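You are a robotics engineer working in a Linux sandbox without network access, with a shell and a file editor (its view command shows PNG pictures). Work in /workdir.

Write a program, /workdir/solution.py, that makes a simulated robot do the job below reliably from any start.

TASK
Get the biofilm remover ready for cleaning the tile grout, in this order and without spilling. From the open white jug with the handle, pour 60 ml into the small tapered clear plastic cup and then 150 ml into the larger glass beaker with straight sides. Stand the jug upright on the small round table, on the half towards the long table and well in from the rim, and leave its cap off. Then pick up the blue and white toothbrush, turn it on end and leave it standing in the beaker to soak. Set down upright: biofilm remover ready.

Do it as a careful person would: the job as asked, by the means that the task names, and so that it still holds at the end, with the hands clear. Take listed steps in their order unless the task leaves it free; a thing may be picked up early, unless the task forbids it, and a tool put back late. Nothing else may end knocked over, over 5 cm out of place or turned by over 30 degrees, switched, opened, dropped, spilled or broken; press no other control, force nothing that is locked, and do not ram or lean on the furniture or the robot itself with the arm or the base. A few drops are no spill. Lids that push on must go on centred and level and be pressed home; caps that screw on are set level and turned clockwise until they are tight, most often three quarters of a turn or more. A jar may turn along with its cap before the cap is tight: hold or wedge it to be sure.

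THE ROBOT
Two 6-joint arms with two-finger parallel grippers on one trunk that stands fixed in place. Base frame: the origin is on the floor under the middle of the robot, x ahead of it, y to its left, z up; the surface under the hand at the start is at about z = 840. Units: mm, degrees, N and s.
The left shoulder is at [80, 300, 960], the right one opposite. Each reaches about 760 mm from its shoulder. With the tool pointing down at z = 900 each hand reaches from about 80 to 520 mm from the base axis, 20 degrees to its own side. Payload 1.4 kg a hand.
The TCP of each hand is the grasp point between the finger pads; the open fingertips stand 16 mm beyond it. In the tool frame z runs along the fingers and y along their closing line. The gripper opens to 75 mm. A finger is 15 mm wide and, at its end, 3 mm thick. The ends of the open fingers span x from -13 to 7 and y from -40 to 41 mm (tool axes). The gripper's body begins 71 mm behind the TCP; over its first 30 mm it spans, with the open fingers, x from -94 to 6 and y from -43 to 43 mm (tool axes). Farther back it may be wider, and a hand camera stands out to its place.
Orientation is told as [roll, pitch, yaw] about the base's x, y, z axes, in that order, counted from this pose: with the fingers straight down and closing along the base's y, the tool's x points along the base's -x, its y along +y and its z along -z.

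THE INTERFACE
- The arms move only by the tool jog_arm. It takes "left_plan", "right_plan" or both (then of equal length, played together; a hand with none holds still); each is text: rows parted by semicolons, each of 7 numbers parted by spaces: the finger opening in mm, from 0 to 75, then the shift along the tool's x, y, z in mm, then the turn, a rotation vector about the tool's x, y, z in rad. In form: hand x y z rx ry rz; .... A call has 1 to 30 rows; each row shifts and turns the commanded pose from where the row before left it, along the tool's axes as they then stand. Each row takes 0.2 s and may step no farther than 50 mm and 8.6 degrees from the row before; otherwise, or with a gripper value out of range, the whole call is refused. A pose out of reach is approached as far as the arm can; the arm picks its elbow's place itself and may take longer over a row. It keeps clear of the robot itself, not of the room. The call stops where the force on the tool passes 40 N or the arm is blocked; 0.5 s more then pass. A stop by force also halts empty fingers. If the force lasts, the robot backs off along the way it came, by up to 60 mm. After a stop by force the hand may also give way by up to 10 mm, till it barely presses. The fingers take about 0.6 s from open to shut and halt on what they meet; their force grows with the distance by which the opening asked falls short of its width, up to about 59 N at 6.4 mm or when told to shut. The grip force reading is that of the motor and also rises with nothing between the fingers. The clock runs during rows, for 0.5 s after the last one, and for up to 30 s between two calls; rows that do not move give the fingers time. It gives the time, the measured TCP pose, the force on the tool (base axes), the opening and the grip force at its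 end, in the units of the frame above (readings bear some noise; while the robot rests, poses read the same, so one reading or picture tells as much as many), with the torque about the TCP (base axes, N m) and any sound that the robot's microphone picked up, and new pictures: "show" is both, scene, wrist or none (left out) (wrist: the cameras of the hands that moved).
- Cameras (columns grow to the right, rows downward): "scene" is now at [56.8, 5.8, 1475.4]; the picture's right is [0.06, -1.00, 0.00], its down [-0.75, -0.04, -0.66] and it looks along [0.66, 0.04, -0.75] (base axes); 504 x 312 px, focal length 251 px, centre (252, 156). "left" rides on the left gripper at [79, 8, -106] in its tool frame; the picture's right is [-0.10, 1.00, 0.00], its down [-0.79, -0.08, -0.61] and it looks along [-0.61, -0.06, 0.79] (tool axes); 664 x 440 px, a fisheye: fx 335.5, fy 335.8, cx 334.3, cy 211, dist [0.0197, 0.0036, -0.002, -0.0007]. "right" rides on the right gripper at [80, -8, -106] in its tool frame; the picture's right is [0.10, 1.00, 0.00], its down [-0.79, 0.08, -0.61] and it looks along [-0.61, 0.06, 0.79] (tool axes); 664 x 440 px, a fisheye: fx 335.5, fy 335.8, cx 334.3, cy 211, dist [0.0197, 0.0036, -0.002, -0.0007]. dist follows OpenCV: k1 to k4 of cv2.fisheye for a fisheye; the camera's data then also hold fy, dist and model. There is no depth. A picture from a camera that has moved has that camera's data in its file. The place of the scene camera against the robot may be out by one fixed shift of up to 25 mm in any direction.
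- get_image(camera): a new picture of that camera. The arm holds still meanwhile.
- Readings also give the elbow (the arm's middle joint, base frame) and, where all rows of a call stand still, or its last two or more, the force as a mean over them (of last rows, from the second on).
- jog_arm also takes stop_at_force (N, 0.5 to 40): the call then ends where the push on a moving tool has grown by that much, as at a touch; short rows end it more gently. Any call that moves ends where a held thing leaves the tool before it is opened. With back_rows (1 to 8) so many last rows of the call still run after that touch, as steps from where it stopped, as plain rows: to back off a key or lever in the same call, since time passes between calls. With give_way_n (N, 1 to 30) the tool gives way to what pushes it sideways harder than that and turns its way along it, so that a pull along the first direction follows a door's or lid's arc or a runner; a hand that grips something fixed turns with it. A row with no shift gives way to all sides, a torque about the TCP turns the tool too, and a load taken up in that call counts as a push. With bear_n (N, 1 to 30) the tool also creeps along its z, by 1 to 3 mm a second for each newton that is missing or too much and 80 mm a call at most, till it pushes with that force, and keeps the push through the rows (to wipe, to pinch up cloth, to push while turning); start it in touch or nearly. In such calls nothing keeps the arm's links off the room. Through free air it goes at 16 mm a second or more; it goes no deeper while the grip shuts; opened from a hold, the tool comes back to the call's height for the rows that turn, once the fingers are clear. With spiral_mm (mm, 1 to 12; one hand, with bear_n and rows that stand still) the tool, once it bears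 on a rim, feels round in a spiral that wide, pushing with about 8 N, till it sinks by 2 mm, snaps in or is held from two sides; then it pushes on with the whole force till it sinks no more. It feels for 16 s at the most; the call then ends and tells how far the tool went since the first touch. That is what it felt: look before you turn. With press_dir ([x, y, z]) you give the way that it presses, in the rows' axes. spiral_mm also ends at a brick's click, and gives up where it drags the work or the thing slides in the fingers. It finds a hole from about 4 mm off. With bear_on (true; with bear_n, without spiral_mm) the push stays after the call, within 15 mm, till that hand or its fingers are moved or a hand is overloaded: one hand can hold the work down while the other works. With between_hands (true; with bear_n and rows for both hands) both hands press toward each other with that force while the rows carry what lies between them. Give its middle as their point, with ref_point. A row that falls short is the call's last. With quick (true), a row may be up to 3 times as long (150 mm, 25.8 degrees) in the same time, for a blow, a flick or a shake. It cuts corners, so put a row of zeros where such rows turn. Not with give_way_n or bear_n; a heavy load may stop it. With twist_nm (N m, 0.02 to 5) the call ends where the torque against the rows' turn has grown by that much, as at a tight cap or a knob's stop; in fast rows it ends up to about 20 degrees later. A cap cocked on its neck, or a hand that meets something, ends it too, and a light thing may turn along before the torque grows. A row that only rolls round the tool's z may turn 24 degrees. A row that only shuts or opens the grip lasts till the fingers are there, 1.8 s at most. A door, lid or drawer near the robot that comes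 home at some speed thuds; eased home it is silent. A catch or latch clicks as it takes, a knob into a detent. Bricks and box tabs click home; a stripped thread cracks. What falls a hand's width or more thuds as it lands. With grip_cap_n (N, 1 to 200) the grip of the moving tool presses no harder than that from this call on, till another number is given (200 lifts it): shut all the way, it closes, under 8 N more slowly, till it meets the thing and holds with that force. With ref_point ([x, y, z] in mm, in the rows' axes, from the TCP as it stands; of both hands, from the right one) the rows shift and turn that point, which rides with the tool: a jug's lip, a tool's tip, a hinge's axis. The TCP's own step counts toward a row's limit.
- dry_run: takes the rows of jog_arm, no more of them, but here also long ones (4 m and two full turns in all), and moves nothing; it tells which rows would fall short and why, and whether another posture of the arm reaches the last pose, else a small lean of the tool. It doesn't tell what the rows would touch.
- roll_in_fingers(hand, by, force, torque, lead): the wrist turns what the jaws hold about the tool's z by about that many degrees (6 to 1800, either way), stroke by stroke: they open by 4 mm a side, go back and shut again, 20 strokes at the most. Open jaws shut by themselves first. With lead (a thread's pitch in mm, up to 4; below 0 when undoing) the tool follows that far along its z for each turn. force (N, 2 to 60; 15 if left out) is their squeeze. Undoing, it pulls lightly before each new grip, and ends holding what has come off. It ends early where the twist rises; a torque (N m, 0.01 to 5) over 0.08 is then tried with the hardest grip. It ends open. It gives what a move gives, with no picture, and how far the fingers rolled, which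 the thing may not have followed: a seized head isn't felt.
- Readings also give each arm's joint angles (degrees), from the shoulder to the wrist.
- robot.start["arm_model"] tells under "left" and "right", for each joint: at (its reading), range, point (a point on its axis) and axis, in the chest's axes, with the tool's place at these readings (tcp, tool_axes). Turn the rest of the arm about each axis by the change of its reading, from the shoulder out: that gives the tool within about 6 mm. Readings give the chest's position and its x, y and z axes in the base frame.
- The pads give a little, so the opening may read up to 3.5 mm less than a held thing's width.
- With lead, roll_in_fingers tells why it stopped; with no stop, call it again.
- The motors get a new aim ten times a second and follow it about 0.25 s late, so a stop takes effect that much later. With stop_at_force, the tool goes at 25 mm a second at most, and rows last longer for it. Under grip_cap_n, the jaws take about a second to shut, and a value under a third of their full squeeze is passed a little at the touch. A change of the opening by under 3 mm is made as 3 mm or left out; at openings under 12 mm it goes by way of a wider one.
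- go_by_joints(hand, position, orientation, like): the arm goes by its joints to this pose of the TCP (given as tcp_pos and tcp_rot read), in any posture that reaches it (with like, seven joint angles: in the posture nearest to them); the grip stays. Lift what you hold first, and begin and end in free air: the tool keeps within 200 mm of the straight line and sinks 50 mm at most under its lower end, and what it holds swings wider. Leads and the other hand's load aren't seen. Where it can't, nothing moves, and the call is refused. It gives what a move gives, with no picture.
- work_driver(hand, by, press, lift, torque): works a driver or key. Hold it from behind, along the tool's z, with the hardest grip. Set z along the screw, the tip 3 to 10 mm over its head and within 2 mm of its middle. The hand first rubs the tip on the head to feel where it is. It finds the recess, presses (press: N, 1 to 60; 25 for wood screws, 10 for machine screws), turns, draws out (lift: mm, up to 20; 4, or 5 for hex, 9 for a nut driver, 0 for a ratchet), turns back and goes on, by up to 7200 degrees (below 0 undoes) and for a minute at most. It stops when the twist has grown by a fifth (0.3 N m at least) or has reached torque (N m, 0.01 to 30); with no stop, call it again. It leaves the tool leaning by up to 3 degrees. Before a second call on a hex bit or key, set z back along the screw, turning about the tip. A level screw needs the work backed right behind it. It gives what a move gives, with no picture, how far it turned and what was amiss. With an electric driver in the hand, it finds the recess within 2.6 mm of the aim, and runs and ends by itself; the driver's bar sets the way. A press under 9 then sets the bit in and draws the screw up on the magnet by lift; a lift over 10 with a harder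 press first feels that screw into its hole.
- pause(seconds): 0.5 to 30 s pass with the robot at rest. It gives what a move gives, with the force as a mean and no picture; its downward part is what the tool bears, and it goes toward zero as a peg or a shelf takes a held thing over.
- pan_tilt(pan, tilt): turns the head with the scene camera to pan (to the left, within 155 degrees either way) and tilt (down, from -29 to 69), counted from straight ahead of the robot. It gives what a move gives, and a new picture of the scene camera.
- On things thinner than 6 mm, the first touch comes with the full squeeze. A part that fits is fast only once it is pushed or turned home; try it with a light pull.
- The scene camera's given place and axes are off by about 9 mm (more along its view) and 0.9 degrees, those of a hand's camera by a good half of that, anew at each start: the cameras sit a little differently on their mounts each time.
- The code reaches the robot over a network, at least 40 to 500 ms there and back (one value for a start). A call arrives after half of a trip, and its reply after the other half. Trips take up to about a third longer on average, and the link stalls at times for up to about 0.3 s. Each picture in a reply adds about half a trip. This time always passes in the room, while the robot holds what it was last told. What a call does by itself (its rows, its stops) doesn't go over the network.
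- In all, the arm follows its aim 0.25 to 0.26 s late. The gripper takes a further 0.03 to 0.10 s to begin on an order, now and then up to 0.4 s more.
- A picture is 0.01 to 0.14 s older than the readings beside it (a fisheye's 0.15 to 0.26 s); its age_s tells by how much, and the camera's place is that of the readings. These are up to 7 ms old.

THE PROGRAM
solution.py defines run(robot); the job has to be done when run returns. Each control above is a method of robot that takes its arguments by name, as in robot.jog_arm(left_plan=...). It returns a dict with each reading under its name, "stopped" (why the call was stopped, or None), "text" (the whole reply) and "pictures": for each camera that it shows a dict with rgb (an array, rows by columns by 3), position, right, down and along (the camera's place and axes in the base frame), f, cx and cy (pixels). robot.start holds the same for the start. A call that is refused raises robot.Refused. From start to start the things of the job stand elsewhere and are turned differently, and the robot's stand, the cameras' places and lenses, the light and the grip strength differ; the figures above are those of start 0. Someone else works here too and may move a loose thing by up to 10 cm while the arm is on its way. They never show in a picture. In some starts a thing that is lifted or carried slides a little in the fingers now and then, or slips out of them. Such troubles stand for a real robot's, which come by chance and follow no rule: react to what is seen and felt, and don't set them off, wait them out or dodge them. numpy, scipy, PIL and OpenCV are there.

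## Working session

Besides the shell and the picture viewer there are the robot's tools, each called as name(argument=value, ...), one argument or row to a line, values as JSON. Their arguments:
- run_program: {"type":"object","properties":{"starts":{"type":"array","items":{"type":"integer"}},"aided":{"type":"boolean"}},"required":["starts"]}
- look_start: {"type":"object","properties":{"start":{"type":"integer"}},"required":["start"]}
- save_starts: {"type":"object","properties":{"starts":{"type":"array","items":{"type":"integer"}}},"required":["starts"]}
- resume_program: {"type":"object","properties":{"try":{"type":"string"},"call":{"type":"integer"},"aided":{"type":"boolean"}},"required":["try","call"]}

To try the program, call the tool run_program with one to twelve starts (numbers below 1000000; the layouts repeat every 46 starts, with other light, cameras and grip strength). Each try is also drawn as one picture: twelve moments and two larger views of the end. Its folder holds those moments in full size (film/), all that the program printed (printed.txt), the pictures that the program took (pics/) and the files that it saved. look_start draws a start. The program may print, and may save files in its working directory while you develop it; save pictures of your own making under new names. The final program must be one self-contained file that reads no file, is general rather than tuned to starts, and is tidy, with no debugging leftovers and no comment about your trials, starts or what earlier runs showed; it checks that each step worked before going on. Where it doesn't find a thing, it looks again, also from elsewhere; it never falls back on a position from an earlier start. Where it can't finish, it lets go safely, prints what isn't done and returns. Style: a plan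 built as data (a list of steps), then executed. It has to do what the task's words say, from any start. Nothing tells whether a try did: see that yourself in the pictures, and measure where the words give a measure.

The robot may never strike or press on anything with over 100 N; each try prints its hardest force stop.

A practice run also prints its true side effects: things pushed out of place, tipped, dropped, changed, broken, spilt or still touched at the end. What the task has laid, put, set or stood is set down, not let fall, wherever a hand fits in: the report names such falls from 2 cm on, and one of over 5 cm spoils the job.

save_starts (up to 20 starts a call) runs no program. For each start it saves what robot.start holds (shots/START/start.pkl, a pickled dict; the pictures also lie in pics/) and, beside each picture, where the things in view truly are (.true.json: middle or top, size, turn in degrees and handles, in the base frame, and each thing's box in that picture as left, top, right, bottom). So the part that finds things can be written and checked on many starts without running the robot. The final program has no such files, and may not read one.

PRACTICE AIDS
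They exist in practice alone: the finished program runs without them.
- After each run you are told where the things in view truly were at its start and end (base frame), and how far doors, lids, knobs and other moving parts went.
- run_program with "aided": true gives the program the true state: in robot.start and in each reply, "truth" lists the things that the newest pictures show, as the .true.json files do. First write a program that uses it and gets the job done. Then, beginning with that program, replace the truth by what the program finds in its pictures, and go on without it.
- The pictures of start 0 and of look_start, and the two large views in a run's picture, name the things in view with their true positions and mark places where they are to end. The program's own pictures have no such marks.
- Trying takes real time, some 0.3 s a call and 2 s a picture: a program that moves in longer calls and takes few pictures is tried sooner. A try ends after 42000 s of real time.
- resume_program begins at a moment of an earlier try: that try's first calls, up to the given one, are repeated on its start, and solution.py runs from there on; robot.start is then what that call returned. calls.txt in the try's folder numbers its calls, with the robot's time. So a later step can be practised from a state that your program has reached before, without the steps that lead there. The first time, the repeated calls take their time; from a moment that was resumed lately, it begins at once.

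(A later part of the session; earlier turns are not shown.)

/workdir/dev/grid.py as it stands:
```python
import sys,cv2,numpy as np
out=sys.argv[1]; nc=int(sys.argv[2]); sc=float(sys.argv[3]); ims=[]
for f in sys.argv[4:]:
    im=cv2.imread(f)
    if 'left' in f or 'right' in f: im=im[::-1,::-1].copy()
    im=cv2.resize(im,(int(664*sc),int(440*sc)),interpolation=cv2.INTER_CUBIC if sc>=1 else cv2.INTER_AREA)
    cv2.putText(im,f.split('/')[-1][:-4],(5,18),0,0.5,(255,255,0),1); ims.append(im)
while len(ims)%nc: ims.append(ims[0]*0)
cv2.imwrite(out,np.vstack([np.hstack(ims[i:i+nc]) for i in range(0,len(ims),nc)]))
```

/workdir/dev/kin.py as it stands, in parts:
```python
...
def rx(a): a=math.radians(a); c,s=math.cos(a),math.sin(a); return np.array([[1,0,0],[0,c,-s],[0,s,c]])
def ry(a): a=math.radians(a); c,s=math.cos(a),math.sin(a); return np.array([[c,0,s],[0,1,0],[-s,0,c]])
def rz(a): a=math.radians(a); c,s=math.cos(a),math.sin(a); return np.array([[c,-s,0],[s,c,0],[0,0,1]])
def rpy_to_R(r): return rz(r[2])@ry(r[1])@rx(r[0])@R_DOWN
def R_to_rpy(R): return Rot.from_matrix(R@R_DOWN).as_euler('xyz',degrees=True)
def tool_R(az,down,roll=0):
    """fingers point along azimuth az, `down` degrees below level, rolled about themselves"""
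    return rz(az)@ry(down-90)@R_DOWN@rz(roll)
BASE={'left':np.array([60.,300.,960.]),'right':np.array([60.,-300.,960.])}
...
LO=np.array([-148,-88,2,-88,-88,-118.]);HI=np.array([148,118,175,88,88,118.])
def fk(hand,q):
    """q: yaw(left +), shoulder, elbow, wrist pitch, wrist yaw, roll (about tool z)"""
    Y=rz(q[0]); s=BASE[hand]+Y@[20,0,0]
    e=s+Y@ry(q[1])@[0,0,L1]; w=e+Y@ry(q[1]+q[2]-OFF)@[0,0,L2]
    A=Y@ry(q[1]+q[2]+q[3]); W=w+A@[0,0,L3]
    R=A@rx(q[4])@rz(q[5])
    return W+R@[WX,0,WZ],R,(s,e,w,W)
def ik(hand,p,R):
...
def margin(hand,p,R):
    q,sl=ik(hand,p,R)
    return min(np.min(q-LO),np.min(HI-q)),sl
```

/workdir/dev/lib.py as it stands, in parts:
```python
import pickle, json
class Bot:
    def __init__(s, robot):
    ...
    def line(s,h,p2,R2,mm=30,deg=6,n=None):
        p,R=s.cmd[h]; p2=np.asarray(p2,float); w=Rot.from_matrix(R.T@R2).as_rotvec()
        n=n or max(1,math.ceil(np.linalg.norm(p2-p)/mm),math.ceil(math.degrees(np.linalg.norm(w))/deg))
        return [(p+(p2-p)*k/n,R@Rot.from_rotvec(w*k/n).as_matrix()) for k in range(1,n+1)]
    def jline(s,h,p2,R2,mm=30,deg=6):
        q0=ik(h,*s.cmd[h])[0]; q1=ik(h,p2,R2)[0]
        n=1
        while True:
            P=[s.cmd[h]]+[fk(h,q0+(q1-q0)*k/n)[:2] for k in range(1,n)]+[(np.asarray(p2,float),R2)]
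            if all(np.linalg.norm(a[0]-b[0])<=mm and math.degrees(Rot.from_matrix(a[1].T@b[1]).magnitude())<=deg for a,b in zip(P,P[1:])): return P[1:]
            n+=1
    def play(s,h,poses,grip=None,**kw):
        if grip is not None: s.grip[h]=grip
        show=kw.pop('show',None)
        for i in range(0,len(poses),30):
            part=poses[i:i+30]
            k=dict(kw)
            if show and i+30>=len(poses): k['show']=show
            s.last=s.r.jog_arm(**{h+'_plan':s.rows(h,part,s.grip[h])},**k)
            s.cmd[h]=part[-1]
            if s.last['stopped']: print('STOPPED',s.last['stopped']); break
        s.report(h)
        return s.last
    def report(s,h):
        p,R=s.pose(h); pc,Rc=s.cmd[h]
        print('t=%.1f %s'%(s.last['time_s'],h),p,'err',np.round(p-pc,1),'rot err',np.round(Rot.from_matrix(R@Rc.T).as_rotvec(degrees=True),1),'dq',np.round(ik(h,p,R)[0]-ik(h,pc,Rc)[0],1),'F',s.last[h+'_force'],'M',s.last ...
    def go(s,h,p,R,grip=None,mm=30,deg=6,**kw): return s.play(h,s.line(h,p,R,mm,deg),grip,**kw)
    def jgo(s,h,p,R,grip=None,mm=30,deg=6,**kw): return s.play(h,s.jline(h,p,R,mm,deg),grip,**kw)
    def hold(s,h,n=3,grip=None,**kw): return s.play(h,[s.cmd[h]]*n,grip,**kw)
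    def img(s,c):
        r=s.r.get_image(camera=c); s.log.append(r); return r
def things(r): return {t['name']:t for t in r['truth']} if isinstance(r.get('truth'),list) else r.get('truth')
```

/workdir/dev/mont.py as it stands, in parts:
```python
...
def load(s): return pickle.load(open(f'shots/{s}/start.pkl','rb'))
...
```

```bash
cd /workdir
python3 - <<'E'
s=open('dev/lib.py').read()
s=s.replace("""        n=1
        while True:
""","""        m,sl=margin(h,p2,R2)
        assert m>0 and sl>0,('unreachable',h,p2,m,sl)
        for n in range(1,120):
""").replace("""            n+=1
""","""        raise RuntimeError('no path')
""")
s=s.replace("import pickle, json\n","import pickle, json, os, threading\n_wd=threading.Timer(900,lambda: os._exit(3)); _wd.daemon=True; _wd.start()\n")
s=s.replace("""        p,R=s.cmd[h]; p2=np.asarray(p2,float); w=""","""        m,sl=margin(h,p2,R2)
        assert m>0 and sl>0,('unreachable',h,p2,m,sl)
        p,R=s.cmd[h]; p2=np.asarray(p2,float); w=""")
open('dev/lib.py','w').write(s)
E
cat > dev/mock.py <<'E'
"""kinematic stand-in for the robot: catches exceptions and endless loops before a real try"""
import sys,pickle,json,copy,importlib.util
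sys.path.insert(0,'/workdir/dev')
from kin import *
class Refused(Exception): pass
class Mock:
    Refused=Refused
    def __init__(s,st):
        s.start=pickle.load(open(f'/workdir/shots/{st}/start.pkl','rb')); th={}
        for c in ['scene','left','right']:
            for t in json.load(open(f'/workdir/shots/{st}/pics/000_{c}.true.json'))['things']: th.setdefault(t['name'],t)
        s.start['truth']=list(th.values()); s.d=copy.deepcopy(s.start); s.n=0
    def out(s):
        s.n+=1; assert s.n<3000; s.d['time_s']+=1; r=dict(s.d); r['text']='mock'; return r
    def jog_arm(s,left_plan=None,right_plan=None,**k):
        for h,pl in (('left',left_plan),('right',right_plan)):
            if not pl: continue
            p=np.array(s.d[h+'_tcp_pos']);R=rpy_to_R(s.d[h+'_tcp_rot']); rows=pl.split(';'); assert len(rows)<=30
            for row in rows:
                v=np.array(row.split(),float); assert np.linalg.norm(v[1:4])<=50 and np.linalg.norm(v[4:])<=0.151,row
                p=p+R@v[1:4]; R=R@Rot.from_rotvec(v[4:]).as_matrix()
                m,sl=margin(h,p,R)
                if m<0 or sl<0: print('MOCK out of reach',h,p.round(),round(m,1),round(sl,1))
            s.d[h+'_tcp_pos']=list(np.round(p,2)); s.d[h+'_tcp_rot']=list(R_to_rpy(R)); s.d[h+'_width']=v[0]
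        return s.out()
    def pause(s,**k): return s.out()
    def get_image(s,**k): return s.out()
    def pan_tilt(s,**k): return s.out()
if __name__=='__main__':
    sp=importlib.util.spec_from_file_location('sol','/workdir/solution.py'); m=importlib.util.module_from_spec(sp); sp.loader.exec_module(m)
    m.run(Mock(int(sys.argv[1]))); print('MOCK OK')
E
cat > dev/build.sh <<'E'
#!/bin/bash
cd /workdir; cat dev/kin.py dev/lib.py dev/$1 > solution.py
(cd /tmp; timeout 60 python3 /workdir/dev/mock.py $2 2>&1 | grep -E "MOCK|Error|line" | tail -12)
E
cat > dev/e3.py <<'E'
def run(robot):
    b=Bot(robot); T=things(robot.start)
    j=T['biofilm remover jug']; c=np.array(j['centre']); c[2]=840; hd=j['yaw']+180
    hd=(hd+180)%360-180
    G=(np.array([-25,0,90.]),tool_R(0,18))
    def tool(pj,Rj): return pj+Rj@G[0],Rj@G[1]
    Rj=rz(hd); p,R=tool(c,Rj)
    b.go('right',[330,-320,960],b.cmd['right'][1])
    b.jgo('right',p-Rj@[110,0,-20],R,show='both')
    b.go('left',[390,300,980],b.cmd['left'][1])
    b.jgo('left',[690,150,985],tool_R(-65,25),show='wrist')
    b.go('right',p-Rj@[65,0,0],R,show='wrist')
    b.go('right',p,R,mm=10,stop_at_force=15,show='wrist')
    b.hold('right',6,grip=0,show='both'); b.img('left')
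    print(things(b.last)['biofilm remover jug'])
    print(robot.pause(seconds=1)['text'])
    b.go('right',p+[0,0,60],R,mm=10,show='both'); b.img('left')
    print(robot.pause(seconds=1)['text'])
    print(things(b.last)['biofilm remover jug'])
E
dev/build.sh e3.py 5
```

```text
  File "/workdir/dev/mock.py", line 31, in <module>
    m.run(Mock(int(sys.argv[1]))); print('MOCK OK')
  File "/workdir/solution.py", line 102, in run
  File "/workdir/solution.py", line 87, in jgo
    def jgo(s,h,p,R,grip=None,mm=30,deg=6,**kw): return s.play(h,s.jline(h,p,R,mm,deg),grip,**kw)
  File "/workdir/solution.py", line 66, in jline
AssertionError: ('unreachable', 'left', [690, 150, 985], np.float64(11.77), -20.015409011851602)
```

```bash
cd /workdir; sed -i 's/\[690,150,985\],tool_R(-65,25)/[660,140,985],tool_R(-60,25)/' dev/e3.py; dev/build.sh e3.py 5
```

```text
MOCK OK
```

run_program(
  starts=[5],
  aided=true,
)

```text
start 5: the program ran to its end; ended at 26 s after 12 calls; force stops 0; side effects: jug is still touched; picture: runs/009_start5/film.png
truly, at the start (base frame, mm): biofilm remover jug middle [585.0, -158.0, 938.0], turned -150.0 degrees; dosing cup middle [699.0, -42.0, 874.0], turned -171.0 degrees; lab beaker middle [621.0, 32.0, 887.0], turned 135.0 degrees; round table end top [730.0, -158.0, 840.0], turned 135.0 degrees; toothbrush middle [504.0, -101.0, 848.0], turned -136.0 degrees; jug cap middle [594.0, -297.0, 851.0], turned 135.0 degrees; stirring rod middle [665.0, 396.0, 843.0], turned 143.0 degrees; measuring jug middle [403.0, 615.0, 912.0], turned 155.0 degrees; pail handle middle [756.0, -271.0, 912.0], turned to -0.0 degrees (shut 0.0, open 251.0); meter hood middle [625.0, 639.0, 904.0], turned to -0.0 degrees (shut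 0.0, open 105.0); tablet pail middle [823.0, -204.0, 930.0], turned 135.0 degrees
truly, at the end (base frame, mm): biofilm remover jug middle [570.0, -161.0, 940.0], turned -148.0 degrees; dosing cup middle [699.0, -42.0, 874.0], turned -171.0 degrees; lab beaker middle [621.0, 32.0, 887.0], turned 135.0 degrees; round table end top [730.0, -158.0, 840.0], turned 135.0 degrees; toothbrush middle [504.0, -101.0, 848.0], turned -136.0 degrees; jug cap middle [594.0, -297.0, 851.0], turned 135.0 degrees; pail handle middle [756.0, -271.0, 912.0], turned to -0.0 degrees (shut 0.0, open 251.0); tablet pail middle [823.0, -204.0, 930.0], turned 135.0 degrees; tile sample middle [884.0, 247.0, 849.0], turned 137.0 degrees; stirring rod middle [665.0, 396.0, 843.0], turned 143.0 degrees; pail lid middle [823.0, -204.0, 1015.0], turned 135.0 degrees; concrete sample middle [1039.0, 92.0, 852.0], turned 133.0 degrees
truly, parts that move: pail handle turns from 0 (shut) to 251 (open) degrees: -0 at the start, -0 to -0 on the way, -0 at the end; meter hood turns from 0 (shut) to 105 (open) degrees: -0 at the start, -0 to -0 on the way, -0 at the end
0.3] F [-4.9, -0.4, 1.7] M [-0.02, 0.1, 0.03] w 74.9 0.1
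t=16.0 right [ 562.2 -172.4  932.7] err [-1.1 -1.9  2.7] rot err [-0.1 -0.8  0.3] dq [-0.3 -0.5  0.7 -0.9 -0.5 -0.4] F [-6.0, -1.2, 0.6] M [-0.01, -0.09, 0.06] w 74.9 0.0
t=18.3 right [ 562.1 -170.6  933.4] err [-1.2 -0.1  3.4] rot err [ 0.9 -0.1  0.3] dq [-0.3 -0.5  0.3 -0.2 -0.8  0.7] F [-2.4, -2.3, 2.4] M [0.19, -0.02, 0.08] w 62.4 50.7
{'name': 'biofilm remover jug', 'centre': [585.0, -157.0, 938.0], 'size': [127.0, 64.0, 196.0], 'yaw': -150.0, 'tilt': 0, 'foot_top_z': [840.0, 1036.0], 'handles': [[561.0, -171.0, 1023.0]]}
time_s: 20.9
left_tcp_pos: [658.6, 144.0, 989.8]
left_tcp_rot: [0.7, -64.9, -60.1]
left_force: [-7.4, 1.0, -1.5]
left_mean force: [-6.95, 0.05, -1.34]
left_moment: [0.03, -0.01, 0.06]
left_width: 74.9
left_finger_force: 0.1
left_joint angles: [4.6, 50.6, 0.0, 48.8, 29.7, 42.3, -31.3]
left_elbow: [283.1, 282.0, 1128.1]
right_tcp_pos: [562.1, -170.6, 933.4]
right_tcp_rot: [2.4, -72.5, 28.0]
right_force: [-2.6, -0.7, 1.3]
right_mean force: [-3.25, -1.55, 1.05]
right_moment: [0.19, -0.03, 0.05]
right_width: 62.4
right_finger_force: 50.5
right_joint angles: [8.3, 20.8, 0.0, 121.6, -33.7, 68.9, -6.2]
right_elbow: [173.1, -283.1, 1206.9]
chest position: [-0.0, -0.1, 960.1]
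chest axes: [[1.0, 0.0, 0.0001], [0.0, 1.0, 0.0], [-0.0001, 0.0, 1.0]]
head pan, tilt: [-3.7, 52.3]
t=22.9 right [ 547.2 -175.4  941. ] err [-16.1  -4.9 -49. ] rot err [-1.   8.3 -0.2] dq [-0.4  2.6  1.9  3.8 -0.2  0.2] F [4.1, 0.3, -9.4] M [0.21, -0.22, -0.01] w 61.2 44.4
time_s: 25.4
left_tcp_pos: [658.9, 143.7, 989.8]
left_tcp_rot: [0.7, -64.9, -60.2]
left_force: [-6.7, 1.2, -0.9]
left_mean force: [-6.66, 0.12, -1.03]
left_moment: [0.04, 0.0, 0.07]
left_width: 74.9
left_finger_force: 0.0
left_joint angles: [4.6, 50.6, 0.0, 48.7, 29.7, 42.3, -31.3]
left_elbow: [282.9, 282.0, 1127.2]
right_tcp_pos: [547.1, -175.2, 940.8]
right_tcp_rot: [7.5, -64.0, 22.8]
right_force: [1.6, 0.4, -9.1]
right_mean force: [1.21, 0.07, -8.34]
right_moment: [0.16, -0.18, 0.02]
right_width: 61.2
right_finger_force: 44.4
right_joint angles: [8.3, 16.8, 0.0, 116.9, -16.1, 69.5, -6.7]
right_elbow: [155.0, -285.9, 1212.9]
chest position: [0.2, -0.1, 960.1]
chest axes: [[1.0, 0.0, -0.0001], [0.0, 1.0, 0.0], [0.0001, 0.0, 1.0]]
head pan, tilt: [-3.7, 52.3]
{'name': 'biofilm remover jug', 'centre': [570.0, -161.0, 940.0], 'size': [127.0, 64.0, 196.0], 'yaw': -148.0, 'tilt': 2, 'foot_top_z': [840.0, 1040.0], 'handles': [[548.0, -174.0, 1025.0]]}
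```

```bash
cd /workdir; R=$(ls -d runs/* | tail -1); echo $R; grep -E "^t=|name|right_mean|STOP" $R/printed.txt | cut -c1-220; ls $R/pics/*.png
```

```text
runs/009_start5
t=1.5 right [ 333.1 -319.2  958.7] err [ 3.1  0.8 -1.3] rot err [-0.1 -0.2 -0.1] dq [ 0.2  0.5 -0.3 -0.4  0.1  0.3] F [3.4, 0.2, 0.1] M [0.0, -0.01, -0.09] w 74.9 0.1
t=5.1 right [ 469.2 -227.4  947.8] err [ 1.1 -1.9 -2.2] rot err [ 0.3  1.  -0.5] dq [-0.3  0.5 -0.6  0.9  0.1  0.4] F [7.2, -1.7, -1.6] M [-0.01, 0.0, 0.01] w 74.9 0.1
t=7.0 left [387.7 301.7 975.5] err [-2.3  1.7 -4.5] rot err [ 0.  1. -0.] dq [ 0.3  0.4  0.7 -0.1 -0.   0.3] F [-0.6, 0.7, -3.2] M [-0.03, -0.09, -0.05] w 74.9 0.0
t=11.1 left [657.5 144.6 989.2] err [-2.5  4.6  4.2] rot err [0.2 0.  0.6] dq [ 0.3 -1.3  1.3  0.1 -0.3  0. ] F [-12.2, 1.2, -2.8] M [0.05, -0.01, 0.08] w 74.9 0.1
t=12.4 right [ 501.5 -205.7  928.3] err [-5.6 -2.7 -1.7] rot err [-0.1  0.2  0.2] dq [-0.5 -0.8  1.3 -0.1 -0.6 -0.3] F [-4.9, -0.4, 1.7] M [-0.02, 0.1, 0.03] w 74.9 0.1
t=16.0 right [ 562.2 -172.4  932.7] err [-1.1 -1.9  2.7] rot err [-0.1 -0.8  0.3] dq [-0.3 -0.5  0.7 -0.9 -0.5 -0.4] F [-6.0, -1.2, 0.6] M [-0.01, -0.09, 0.06] w 74.9 0.0
t=18.3 right [ 562.1 -170.6  933.4] err [-1.2 -0.1  3.4] rot err [ 0.9 -0.1  0.3] dq [-0.3 -0.5  0.3 -0.2 -0.8  0.7] F [-2.4, -2.3, 2.4] M [0.19, -0.02, 0.08] w 62.4 50.7
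{'name': 'biofilm remover jug', 'centre': [585.0, -157.0, 938.0], 'size': [127.0, 64.0, 196.0], 'yaw': -150.0, 'tilt': 0, 'foot_top_z': [840.0, 1036.0], 'handles': [[561.0, -171.0, 1023.0]]}
right_mean force: [-3.25, -1.55, 1.05]
t=22.9 right [ 547.2 -175.4  941. ] err [-16.1  -4.9 -49. ] rot err [-1.   8.3 -0.2] dq [-0.4  2.6  1.9  3.8 -0.2  0.2] F [4.1, 0.3, -9.4] M [0.21, -0.22, -0.01] w 61.2 44.4
right_mean force: [1.21, 0.07, -8.34]
{'name': 'biofilm remover jug', 'centre': [570.0, -161.0, 940.0], 'size': [127.0, 64.0, 196.0], 'yaw': -148.0, 'tilt': 2, 'foot_top_z': [840.0, 1040.0], 'handles': [[548.0, -174.0, 1025.0]]}
runs/009_start5/pics/000_left.png
runs/009_start5/pics/000_right.png
runs/009_start5/pics/000_scene.png
runs/009_start5/pics/002_right.png
runs/009_start5/pics/002_scene.png
runs/009_start5/pics/004_left.png
runs/009_start5/pics/006_right.png
runs/009_start5/pics/007_right.png
runs/009_start5/pics/008_right.png
runs/009_start5/pics/008_scene.png
runs/009_start5/pics/009_left.png
runs/009_start5/pics/011_right.png
runs/009_start5/pics/011_scene.png
runs/009_start5/pics/012_left.png
```

```bash
cd /workdir; P=runs/009_start5/pics; python3 dev/grid.py dev/g.png 2 1.1 $P/002_right.png $P/006_right.png $P/008_right.png $P/011_right.png $P/009_left.png $P/012_left.png
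```

```text
(no output)
```

View /workdir/dev/g.png

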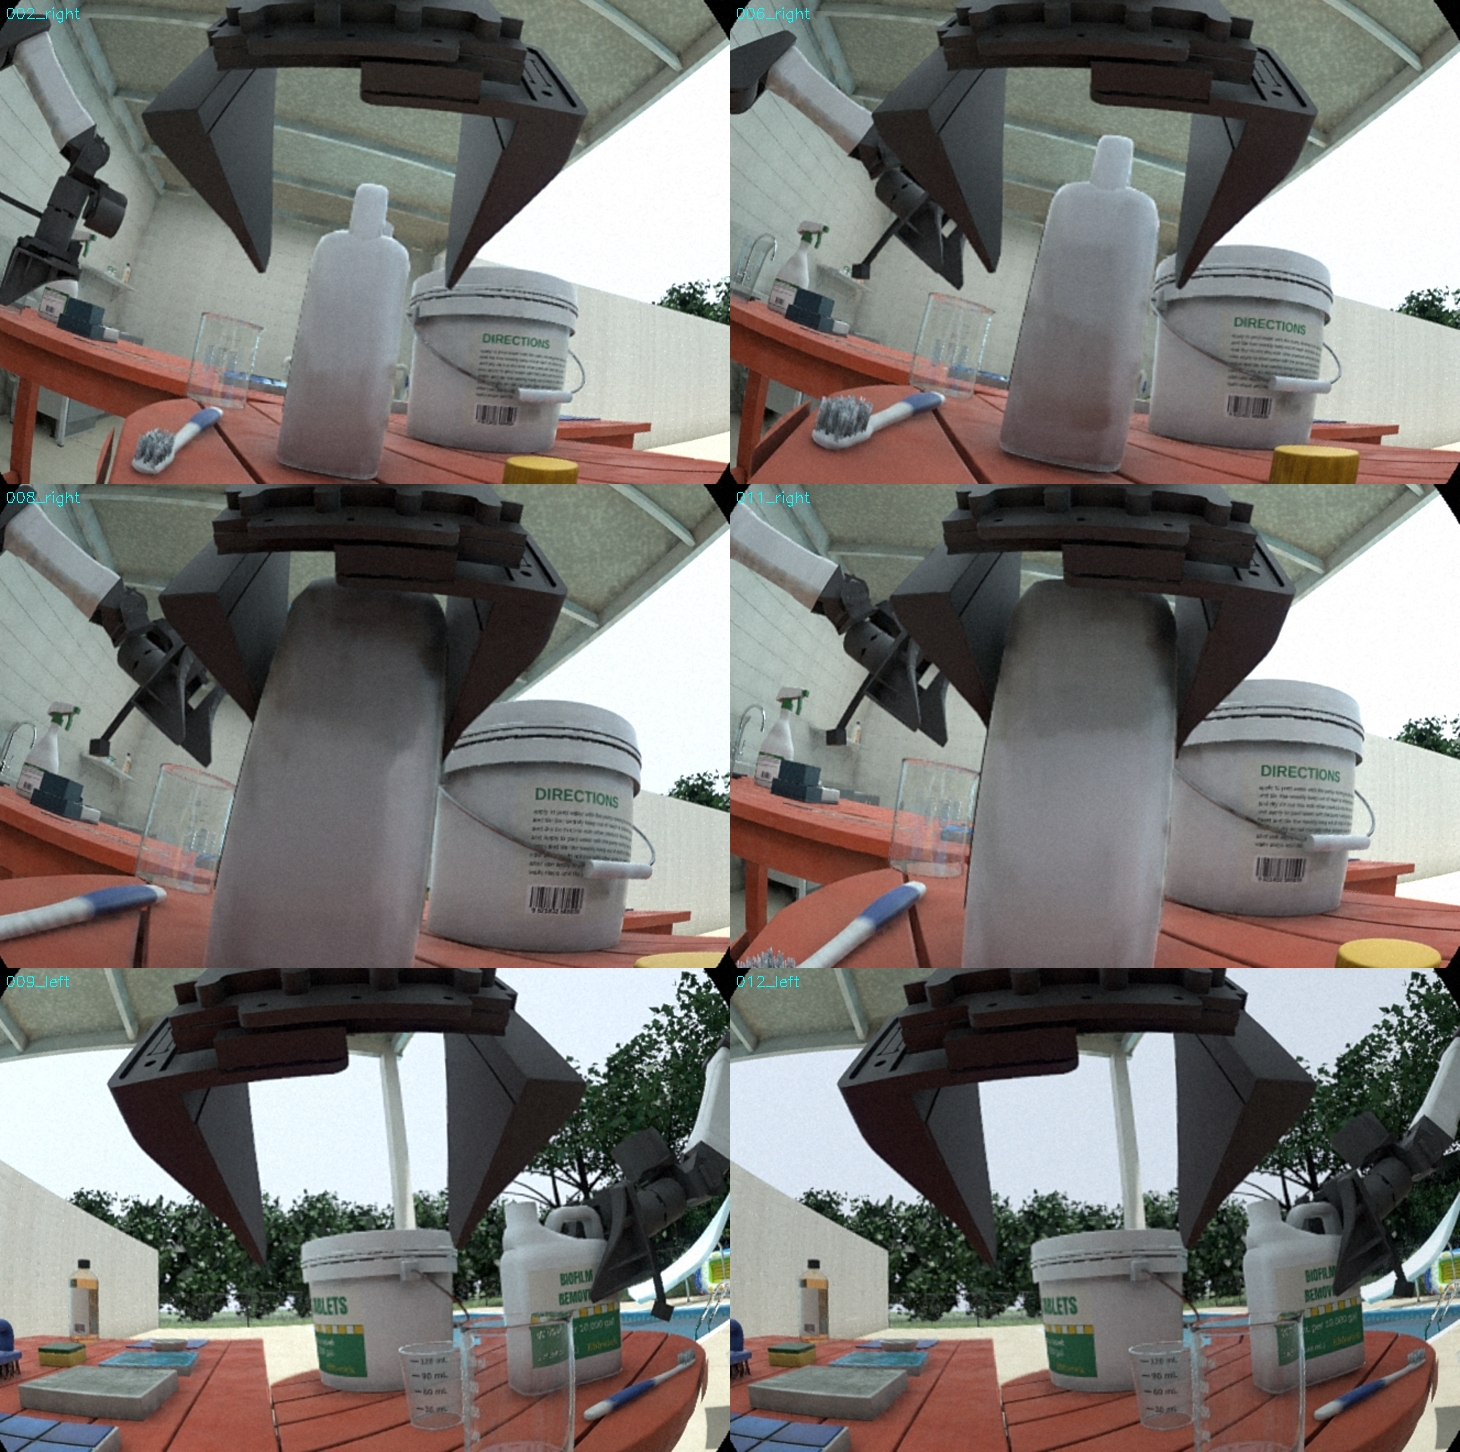

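```bash
cd /workdir; cat >> dev/lib.py <<'E'
KJ=np.array([80,80,80,35,10,10.])
def torques(h,q,com):
    p,R,(s,e,w,W)=fk(h,q); c=p+R@com; Y=rz(q[0]); A=Y@ry(q[1]+q[2]+q[3]); F=np.array([0,0,-1.])
    ax=[np.array([0,0,1.]),Y[:,1],Y[:,1],Y[:,1],A[:,0],R[:,2]]; pt=[BASE[h],s,e,w,W,W]
    return np.array([a@np.cross((c-o)/1000,F) for a,o in zip(ax,pt)])
class Loaded:
    def __init__(s,b,h,com,N=8.0):
        s.b,s.h,s.com,s.N=b,h,com,N; s.bias=np.zeros(6); s.des=b.pose(h)
    def cmd(s,p,R,f=1.0):
        q,sl=ik(s.h,p,R); assert sl>0,('reach',p,sl)
        qc=q-f*np.degrees(s.N*torques(s.h,q,s.com)/KJ)-s.bias
        assert (qc>LO).all() and (qc<HI).all() and qc[2]>14,qc
        return fk(s.h,qc)[:2]
    def path(s,P,ramp=False,**kw):
        s.b.play(s.h,[s.cmd(p,R,(i+1)/len(P) if ramp else 1) for i,(p,R) in enumerate(P)],**kw); s.des=P[-1]; s.rep()
    def err(s): return ik(s.h,*s.b.pose(s.h))[0]-ik(s.h,*s.des)[0]
    def rep(s):
        p,R=s.b.pose(s.h); q=ik(s.h,p,R)[0]
        print('   des err',np.round(p-s.des[0],1),'dq',np.round(s.err(),1),'tau/N',np.round(torques(s.h,q,s.com),3),'raw dq',np.round(q-ik(s.h,*s.b.cmd[s.h])[0],2))
    def fix(s,g=0.8,**kw): s.bias+=g*s.err(); s.path([s.des]*2,**kw)
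def interp(a,b,n):
    w=Rot.from_matrix(a[1].T@b[1]).as_rotvec()
    return [(a[0]+(b[0]-a[0])*k/n,a[1]@Rot.from_rotvec(w*k/n).as_matrix()) for k in range(1,n+1)]
def pj(r):
    t=things(r).get('biofilm remover jug'); print('   JUG',t)
E
cat > dev/e4.py <<'E'
def run(robot):
    b=Bot(robot); T=things(robot.start)
    j=T['biofilm remover jug']; c=np.array(j['centre']); c[2]=840; hd=j['yaw']+180
    hd=(hd+180)%360-180
    G=(np.array([-25,0,90.]),tool_R(0,15))
    def tool(pj,Rj): return pj+Rj@G[0],Rj@G[1]
    Rj=rz(hd); p,R=tool(c,Rj)
    b.go('right',[330,-320,960],b.cmd['right'][1])
    b.jgo('right',p-Rj@[110,0,-20],R)
    b.go('left',[390,300,1000],b.cmd['left'][1])
    b.jgo('left',[690,190,960],tool_R(-45,15,70),show='wrist')
    b.go('right',p-Rj@[65,0,0],R)
    b.go('right',p,R,mm=10,stop_at_force=15)
    b.hold('right',6,grip=0)
    L=Loaded(b,'right',G[1].T@(np.array([0,0,65.])-G[0]))
    L.path(interp((p,R),(p+[0,0,10],R),8),ramp=True,show='both'); pj(b.last)
    L.path(interp(L.des,(p+[0,0,50],R),4),show='both'); pj(b.last)
    L.fix(show='both'); pj(b.last)
    cup=np.array(T['dosing cup']['centre']); psi=-18
    def pose(al,h,back=0):
        Rj=rz(psi)@rx(-al); lip=np.array([42,17,196.])
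        return tool(np.array([cup[0],cup[1],840+h])-rz(psi)@[0,8+back,0]-Rj@lip,Rj)
    L.path(interp(L.des,pose(0,260,130),14),show='both'); pj(b.last)
    L.fix()
    L.path([pose(a,260-(260-165)*a/40,130*(1-a/40)) for a in np.linspace(0,40,16)[1:]],show='both'); pj(b.last)
    L.fix(show='both'); pj(b.last); b.img('left')
    for a in range(44,80,3):
        L.path([pose(a-2+k,165-(a-2+k-40)*1.3) for k in range(3)],show='scene'); pj(b.last); b.img('left')
        robot.pause(seconds=2); b.img('left')
E
dev/build.sh e4.py 5
```

```text
MOCK OK
```

run_program(
  starts=[5],
  aided=true,
)

```text
start 5: the program crashed; ended at 34 s after 14 calls; force stops 0; side effects: none; picture: runs/010_start5/film.png
truly, at the start (base frame, mm): biofilm remover jug middle [585.0, -158.0, 938.0], turned -150.0 degrees; dosing cup middle [699.0, -42.0, 874.0], turned -171.0 degrees; lab beaker middle [621.0, 32.0, 887.0], turned 135.0 degrees; round table end top [730.0, -158.0, 840.0], turned 135.0 degrees; toothbrush middle [504.0, -101.0, 848.0], turned -136.0 degrees; jug cap middle [594.0, -297.0, 851.0], turned 135.0 degrees; stirring rod middle [665.0, 396.0, 843.0], turned 143.0 degrees; measuring jug middle [403.0, 615.0, 912.0], turned 155.0 degrees; pail handle middle [756.0, -271.0, 912.0], turned to -0.0 degrees (shut 0.0, open 251.0); meter hood middle [625.0, 639.0, 904.0], turned to -0.0 degrees (shut 0.0, open 105.0); tablet pail middle [823.0, -204.0, 930.0], turned 135.0 degrees
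truly, at the end (base frame, mm): biofilm remover jug middle [600.0, -168.0, 938.0], turned 161.0 degrees; dosing cup middle [699.0, -42.0, 874.0], turned -171.0 degrees; lab beaker middle [621.0, 32.0, 887.0], turned 135.0 degrees; toothbrush middle [504.0, -101.0, 848.0], turned -136.0 degrees; tile sample middle [884.0, 247.0, 849.0], turned 137.0 degrees; pail handle middle [756.0, -271.0, 912.0], turned to -0.0 degrees (shut 0.0, open 251.0); stirring rod middle [665.0, 396.0, 843.0], turned 143.0 degrees; pail lid middle [823.0, -204.0, 1015.0], turned 135.0 degrees; tablet pail middle [823.0, -204.0, 930.0], turned 135.0 degrees; concrete sample middle [1039.0, 92.0, 852.0], turned 133.0 degrees; sample cell middle [969.0, 445.0, 872.0], turned 135.0 degrees; grout brush middle [1049.0, 345.0, 848.0], turned 135.0 degrees
truly, parts that move: pail handle turns from 0 (shut) to 251 (open) degrees: -0 at the start, -0 to -0 on the way, -0 at the end; meter hood turns from 0 (shut) to 105 (open) degrees: -0 at the start, -0 to -0 on the way, -0 at the end
4] tau/N [ 0.     0.537  0.445  0.208 -0.031 -0.004] raw dq [ 0.05 -1.25  0.17 -1.72 -2.07  0.68]
   JUG {'name': 'biofilm remover jug', 'centre': [596.0, -170.0, 938.0], 'size': [127.0, 64.0, 196.0], 'yaw': 165.0, 'tilt': 0, 'foot_top_z': [840.0, 1035.0], 'handles': [[569.0, -163.0, 1022.0]]}
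t=30.9 right [ 590.7 -167.7 1026.3] err [ 5.7  8.3 39.6] rot err [ 4.  -6.5  0.8] dq [ 0.3 -2.7 -0.6 -3.5 -0.7  1. ] F [-5.2, -2.0, 5.8] M [0.05, 0.01, 0.23] w 14.6 51.4
   des err [ 3.3  1.  32.3] dq [ 0.3 -2.  -0.9 -2.3  1.6  0.4] tau/N [ 0.     0.537  0.443  0.206 -0.031 -0.004] raw dq [ 0.32 -2.74 -0.6  -3.55 -0.7   0.97]
STOPPED stopped in row 5 (right hand): the held thing left the tool; the commanded pose is now the measured one
t=32.9 right [ 599.6 -160.8 1037.2] err [  1.5 -41.9 109. ] rot err [ 34.1 -24.    0.2] dq [ -6.6 -22.5  16.4 -10.4 -11.5  25.6] F [-0.6, -0.6, 1.3] M [0.06, -0.11, -0.08] w 0.0 34.5
   des err [ -8.1 -54.7 102.5] dq [ -6.6 -21.8  16.6  -8.1  -7.8  23.2] tau/N [ 0.     0.538  0.42   0.182 -0.028  0.006] raw dq [ -6.63 -22.54  16.37 -10.36 -11.51  25.64]
   JUG {'name': 'biofilm remover jug', 'centre': [600.0, -168.0, 938.0], 'size': [127.0, 64.0, 196.0], 'yaw': 161.0, 'tilt': 0, 'foot_top_z': [840.0, 1035.0], 'handles': [[574.0, -159.0, 1022.0]]}
Traceback (most recent call last):
  File "solution.py", line 142, in run
    L.fix(show='both'); pj(b.last); b.img('left')
    ~~~~~^^^^^^^^^^^^^
  File "solution.py", line 111, in fix
    def fix(s,g=0.8,**kw): s.bias+=g*s.err(); s.path([s.des]*2,**kw)
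                                              ~~~~~~^^^^^^^^^^^^^^^^
  File "solution.py", line 106, in path
    s.b.play(s.h,[s.cmd(p,R,(i+1)/len(P) if ramp else 1) for i,(p,R) in enumerate(P)],**kw); s.des=P[-1]; s.rep()
    ~~~~~~~~^^^^^^^^^^^^^^^^^^^^^^^^^^^^^^^^^^^^^^^^^^^^^^^^^^^^^^^^^^^^^^^^^^^^^^^^^^^^^^^
  File "solution.py", line 78, in play
    s.last=s.r.jog_arm(**{h+'_plan':s.rows(h,part,s.grip[h])},**k)
           ~~~~~~~~~~~^^^^^^^^^^^^^^^^^^^^^^^^^^^^^^^^^^^^^^^^^^^^
Refused: row 1 steps farther than a row can; nothing moved
```

```bash
cd /workdir; R=$(ls -d runs/* | tail -1); echo $R; grep -E "des err|JUG|STOP" $R/printed.txt | sed "s/'name': 'biofilm remover jug', //; s/'size': [^]]*\], //"| cut -c1-190; ls $R/pics/*.png | xargs -n1 basename | tr '\n' ' '
```

```text
runs/010_start5
   des err [-1.9  0.  -0.5] dq [-0.3 -0.3 -0.6  2.1 -0.8  0.8] tau/N [ 0.     0.517  0.426  0.229  0.02  -0.002] raw dq [-0.29  2.64  1.87  5.18 -0.03  0.79]
   JUG {'centre': [584.0, -157.0, 939.0], 'yaw': -149.0, 'tilt': 2, 'foot_top_z': [840.0, 1038.0], 'handles': [[559.0, -168.0, 1024.0]]}
STOPPED stopped in row 4 (right hand): the held thing left the tool; the commanded pose is now the measured one
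   des err [ 8.6  3.9 47.2] dq [-0.2 -2.4 -2.2 -2.5 -1.4  0.3] tau/N [0.    0.532 0.472 0.246 0.011 0.002] raw dq [-0.17  0.6   0.38  0.58 -0.62  0.35]
   JUG {'centre': [580.0, -161.0, 938.0], 'yaw': -150.0, 'tilt': 1, 'foot_top_z': [840.0, 1036.0], 'handles': [[557.0, -177.0, 1023.0]]}
   des err [ 7.6  3.9 44.6] dq [-0.1 -2.3 -1.1 -4.3 -1.4  0. ] tau/N [0.    0.531 0.471 0.247 0.01  0.003] raw dq [-0.25 -1.19 -0.25 -3.27 -1.73  0.31]
   JUG {'centre': [579.0, -160.0, 938.0], 'yaw': -149.0, 'tilt': 0, 'foot_top_z': [840.0, 1036.0], 'handles': [[555.0, -175.0, 1023.0]]}
   des err [ 2.6  1.  33.4] dq [ 0.2 -2.4 -0.5 -2.3  0.9  0.4] tau/N [ 0.     0.537  0.445  0.208 -0.031 -0.004] raw dq [ 0.05 -1.25  0.17 -1.72 -2.07  0.68]
   JUG {'centre': [596.0, -170.0, 938.0], 'yaw': 165.0, 'tilt': 0, 'foot_top_z': [840.0, 1035.0], 'handles': [[569.0, -163.0, 1022.0]]}
   des err [ 3.3  1.  32.3] dq [ 0.3 -2.  -0.9 -2.3  1.6  0.4] tau/N [ 0.     0.537  0.443  0.206 -0.031 -0.004] raw dq [ 0.32 -2.74 -0.6  -3.55 -0.7   0.97]
STOPPED stopped in row 5 (right hand): the held thing left the tool; the commanded pose is now the measured one
   des err [ -8.1 -54.7 102.5] dq [ -6.6 -21.8  16.6  -8.1  -7.8  23.2] tau/N [ 0.     0.538  0.42   0.182 -0.028  0.006] raw dq [ -6.63 -22.54  16.37 -10.36 -11.51  25.64]
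   JUG {'centre': [600.0, -168.0, 938.0], 'yaw': 161.0, 'tilt': 0, 'foot_top_z': [840.0, 1035.0], 'handles': [[574.0, -159.0, 1022.0]]}
000_left.png 000_right.png 000_scene.png 005_left.png 011_right.png 011_scene.png 012_right.png 012_scene.png 013_right.png 013_scene.png 014_right.png 014_scene.png 016_right.png 016_scene.png 
```

```bash
cd /workdir; R=runs/010_start5; P=$R/pics; grep -E "^t=" $R/printed.txt | sed 's/dq \[[^]]*\]//' | cut -c1-200 | tail -8; cat $R/calls.txt | tail -8; python3 dev/grid.py dev/g.png 3 0.75 $P/011_right.png $P/012_right.png $P/013_right.png $P/011_scene.png $P/012_scene.png $P/005_left.png
```

```text
t=17.3 right [ 561.6 -171.9  933.3] err [-1.7 -1.4  3.3] rot err [-0.3 -0.6  0.3]  F [-4.5, -0.7, 1.1] M [-0.02, -0.09, 0.04] w 74.9 0.2
t=19.5 right [ 561.8 -170.8  934.2] err [-1.5 -0.3  4.2] rot err [ 0.9 -0.2  0. ]  F [-4.5, -1.2, 2.7] M [0.18, 0.02, 0.03] w 62.4 49.6
t=21.9 right [ 561.4 -170.5  939.5] err [-15.4  -4.2 -56.3] rot err [-0.7 10.  -0.4]  F [-1.1, 0.4, -9.9] M [0.17, -0.11, -0.03] w 61.4 44.7
t=23.9 right [ 571.9 -166.6 1027.2] err [ -1.8   0.1 -10.4] rot err [0.2 1.7 0.4]  F [0.5, -0.5, 1.2] M [0.01, 0.03, -0.06] w 14.9 51.3
t=25.4 right [ 570.9 -166.6 1024.6] err [ 2.8  3.1 25.1] rot err [ 1.3 -4.5  1.4]  F [-4.0, -0.5, 4.5] M [-0.06, -0.01, -0.08] w 14.9 51.0
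t=29.4 right [ 590.  -167.7 1027.4] err [ 2.4  7.2 14.4] rot err [ 2.3 -2.5  1.9]  F [-4.5, -1.9, 1.4] M [-0.01, -0.11, 0.3] w 14.6 51.3
t=30.9 right [ 590.7 -167.7 1026.3] err [ 5.7  8.3 39.6] rot err [ 4.  -6.5  0.8]  F [-5.2, -2.0, 5.8] M [0.05, 0.01, 0.23] w 14.6 51.4
t=32.9 right [ 599.6 -160.8 1037.2] err [  1.5 -41.9 109. ] rot err [ 34.1 -24.    0.2]  F [-0.6, -0.6, 1.3] M [0.06, -0.11, -0.08] w 0.0 34.5
6 17.3 s jog_arm
7 19.5 s jog_arm
8 21.9 s jog_arm
9 23.9 s jog_arm
10 25.4 s jog_arm
11 29.4 s jog_arm
12 30.9 s jog_arm
13 32.9 s jog_arm
```

View /workdir/dev/g.png

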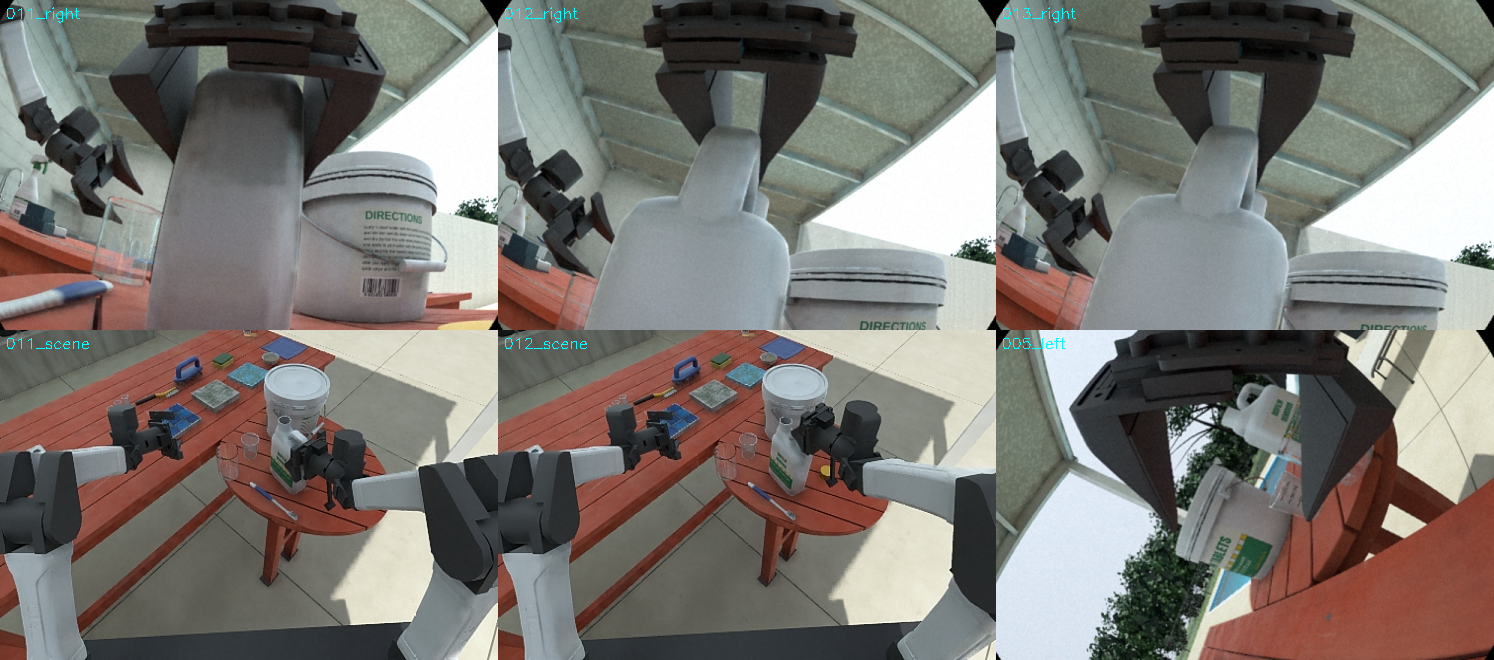

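```bash
cd /workdir; python3 - <<'E'
s=open('dev/lib.py').read()
s=s.replace("if s.last['stopped']: print('STOPPED',s.last['stopped']); break","if s.last['stopped']:\n                print('STOPPED',s.last['stopped']); s.cmd[h]=s.pose(h); break")
s=s.replace("t=things(r).get('biofilm remover jug'); print('   JUG',t)","t=things(r).get('biofilm remover jug'); print('   JUG',t and (t['centre'],t['yaw'],t['tilt'],t['foot_top_z'],t['handles']))")
open('dev/lib.py','w').write(s)
E
cat > dev/e5.py <<'E'
def run(robot):
    b=Bot(robot)
    b.go('right',[330,-320,960],b.cmd['right'][1])
    for k in range(3):
        T=things(b.img('scene'))
        j=T['biofilm remover jug']; c=np.array(j['centre']); c[2]=840; hd=j['yaw']+180
        if j['tilt']>3: return
        hd=(hd+180)%360-180
        G=(np.array([-25,0,90.]),tool_R(0,15))
        def tool(pj,Rj): return pj+Rj@G[0],Rj@G[1]
        Rj=rz(hd); p,R=tool(c,Rj)
        b.jgo('right',p-Rj@[110,0,-20],R,grip=75)
        b.go('right',p-Rj@[65,0,0],R)
        b.go('right',p,R,mm=10,stop_at_force=15)
        b.hold('right',6,grip=0)
        L=Loaded(b,'right',G[1].T@(np.array([0,0,65.])-G[0]),N=9.5)
        L.path(interp((p,R),(p+[0,0,10],R),8),ramp=True,show='scene'); pj(b.last)
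        for i in range(4):
            if b.last['stopped']: break
            L.path(interp(L.des,(p+[0,0,20+10*i],R),2),show='scene'); pj(b.last)
        if not b.last['stopped']:
            for i in range(2):
                b.last=robot.pause(seconds=4); b.report('right'); pj(b.img('scene'))
            L.path(interp(L.des,(p+[0,0,0],R),6),show='scene'); pj(b.last)
            b.go('right',p,R,mm=10)
        b.hold('right',4,grip=75)
        b.go('right',b.cmd['right'][0]-Rj@[100,0,0],R)
E
dev/build.sh e5.py 5
```

```text
MOCK OK
```

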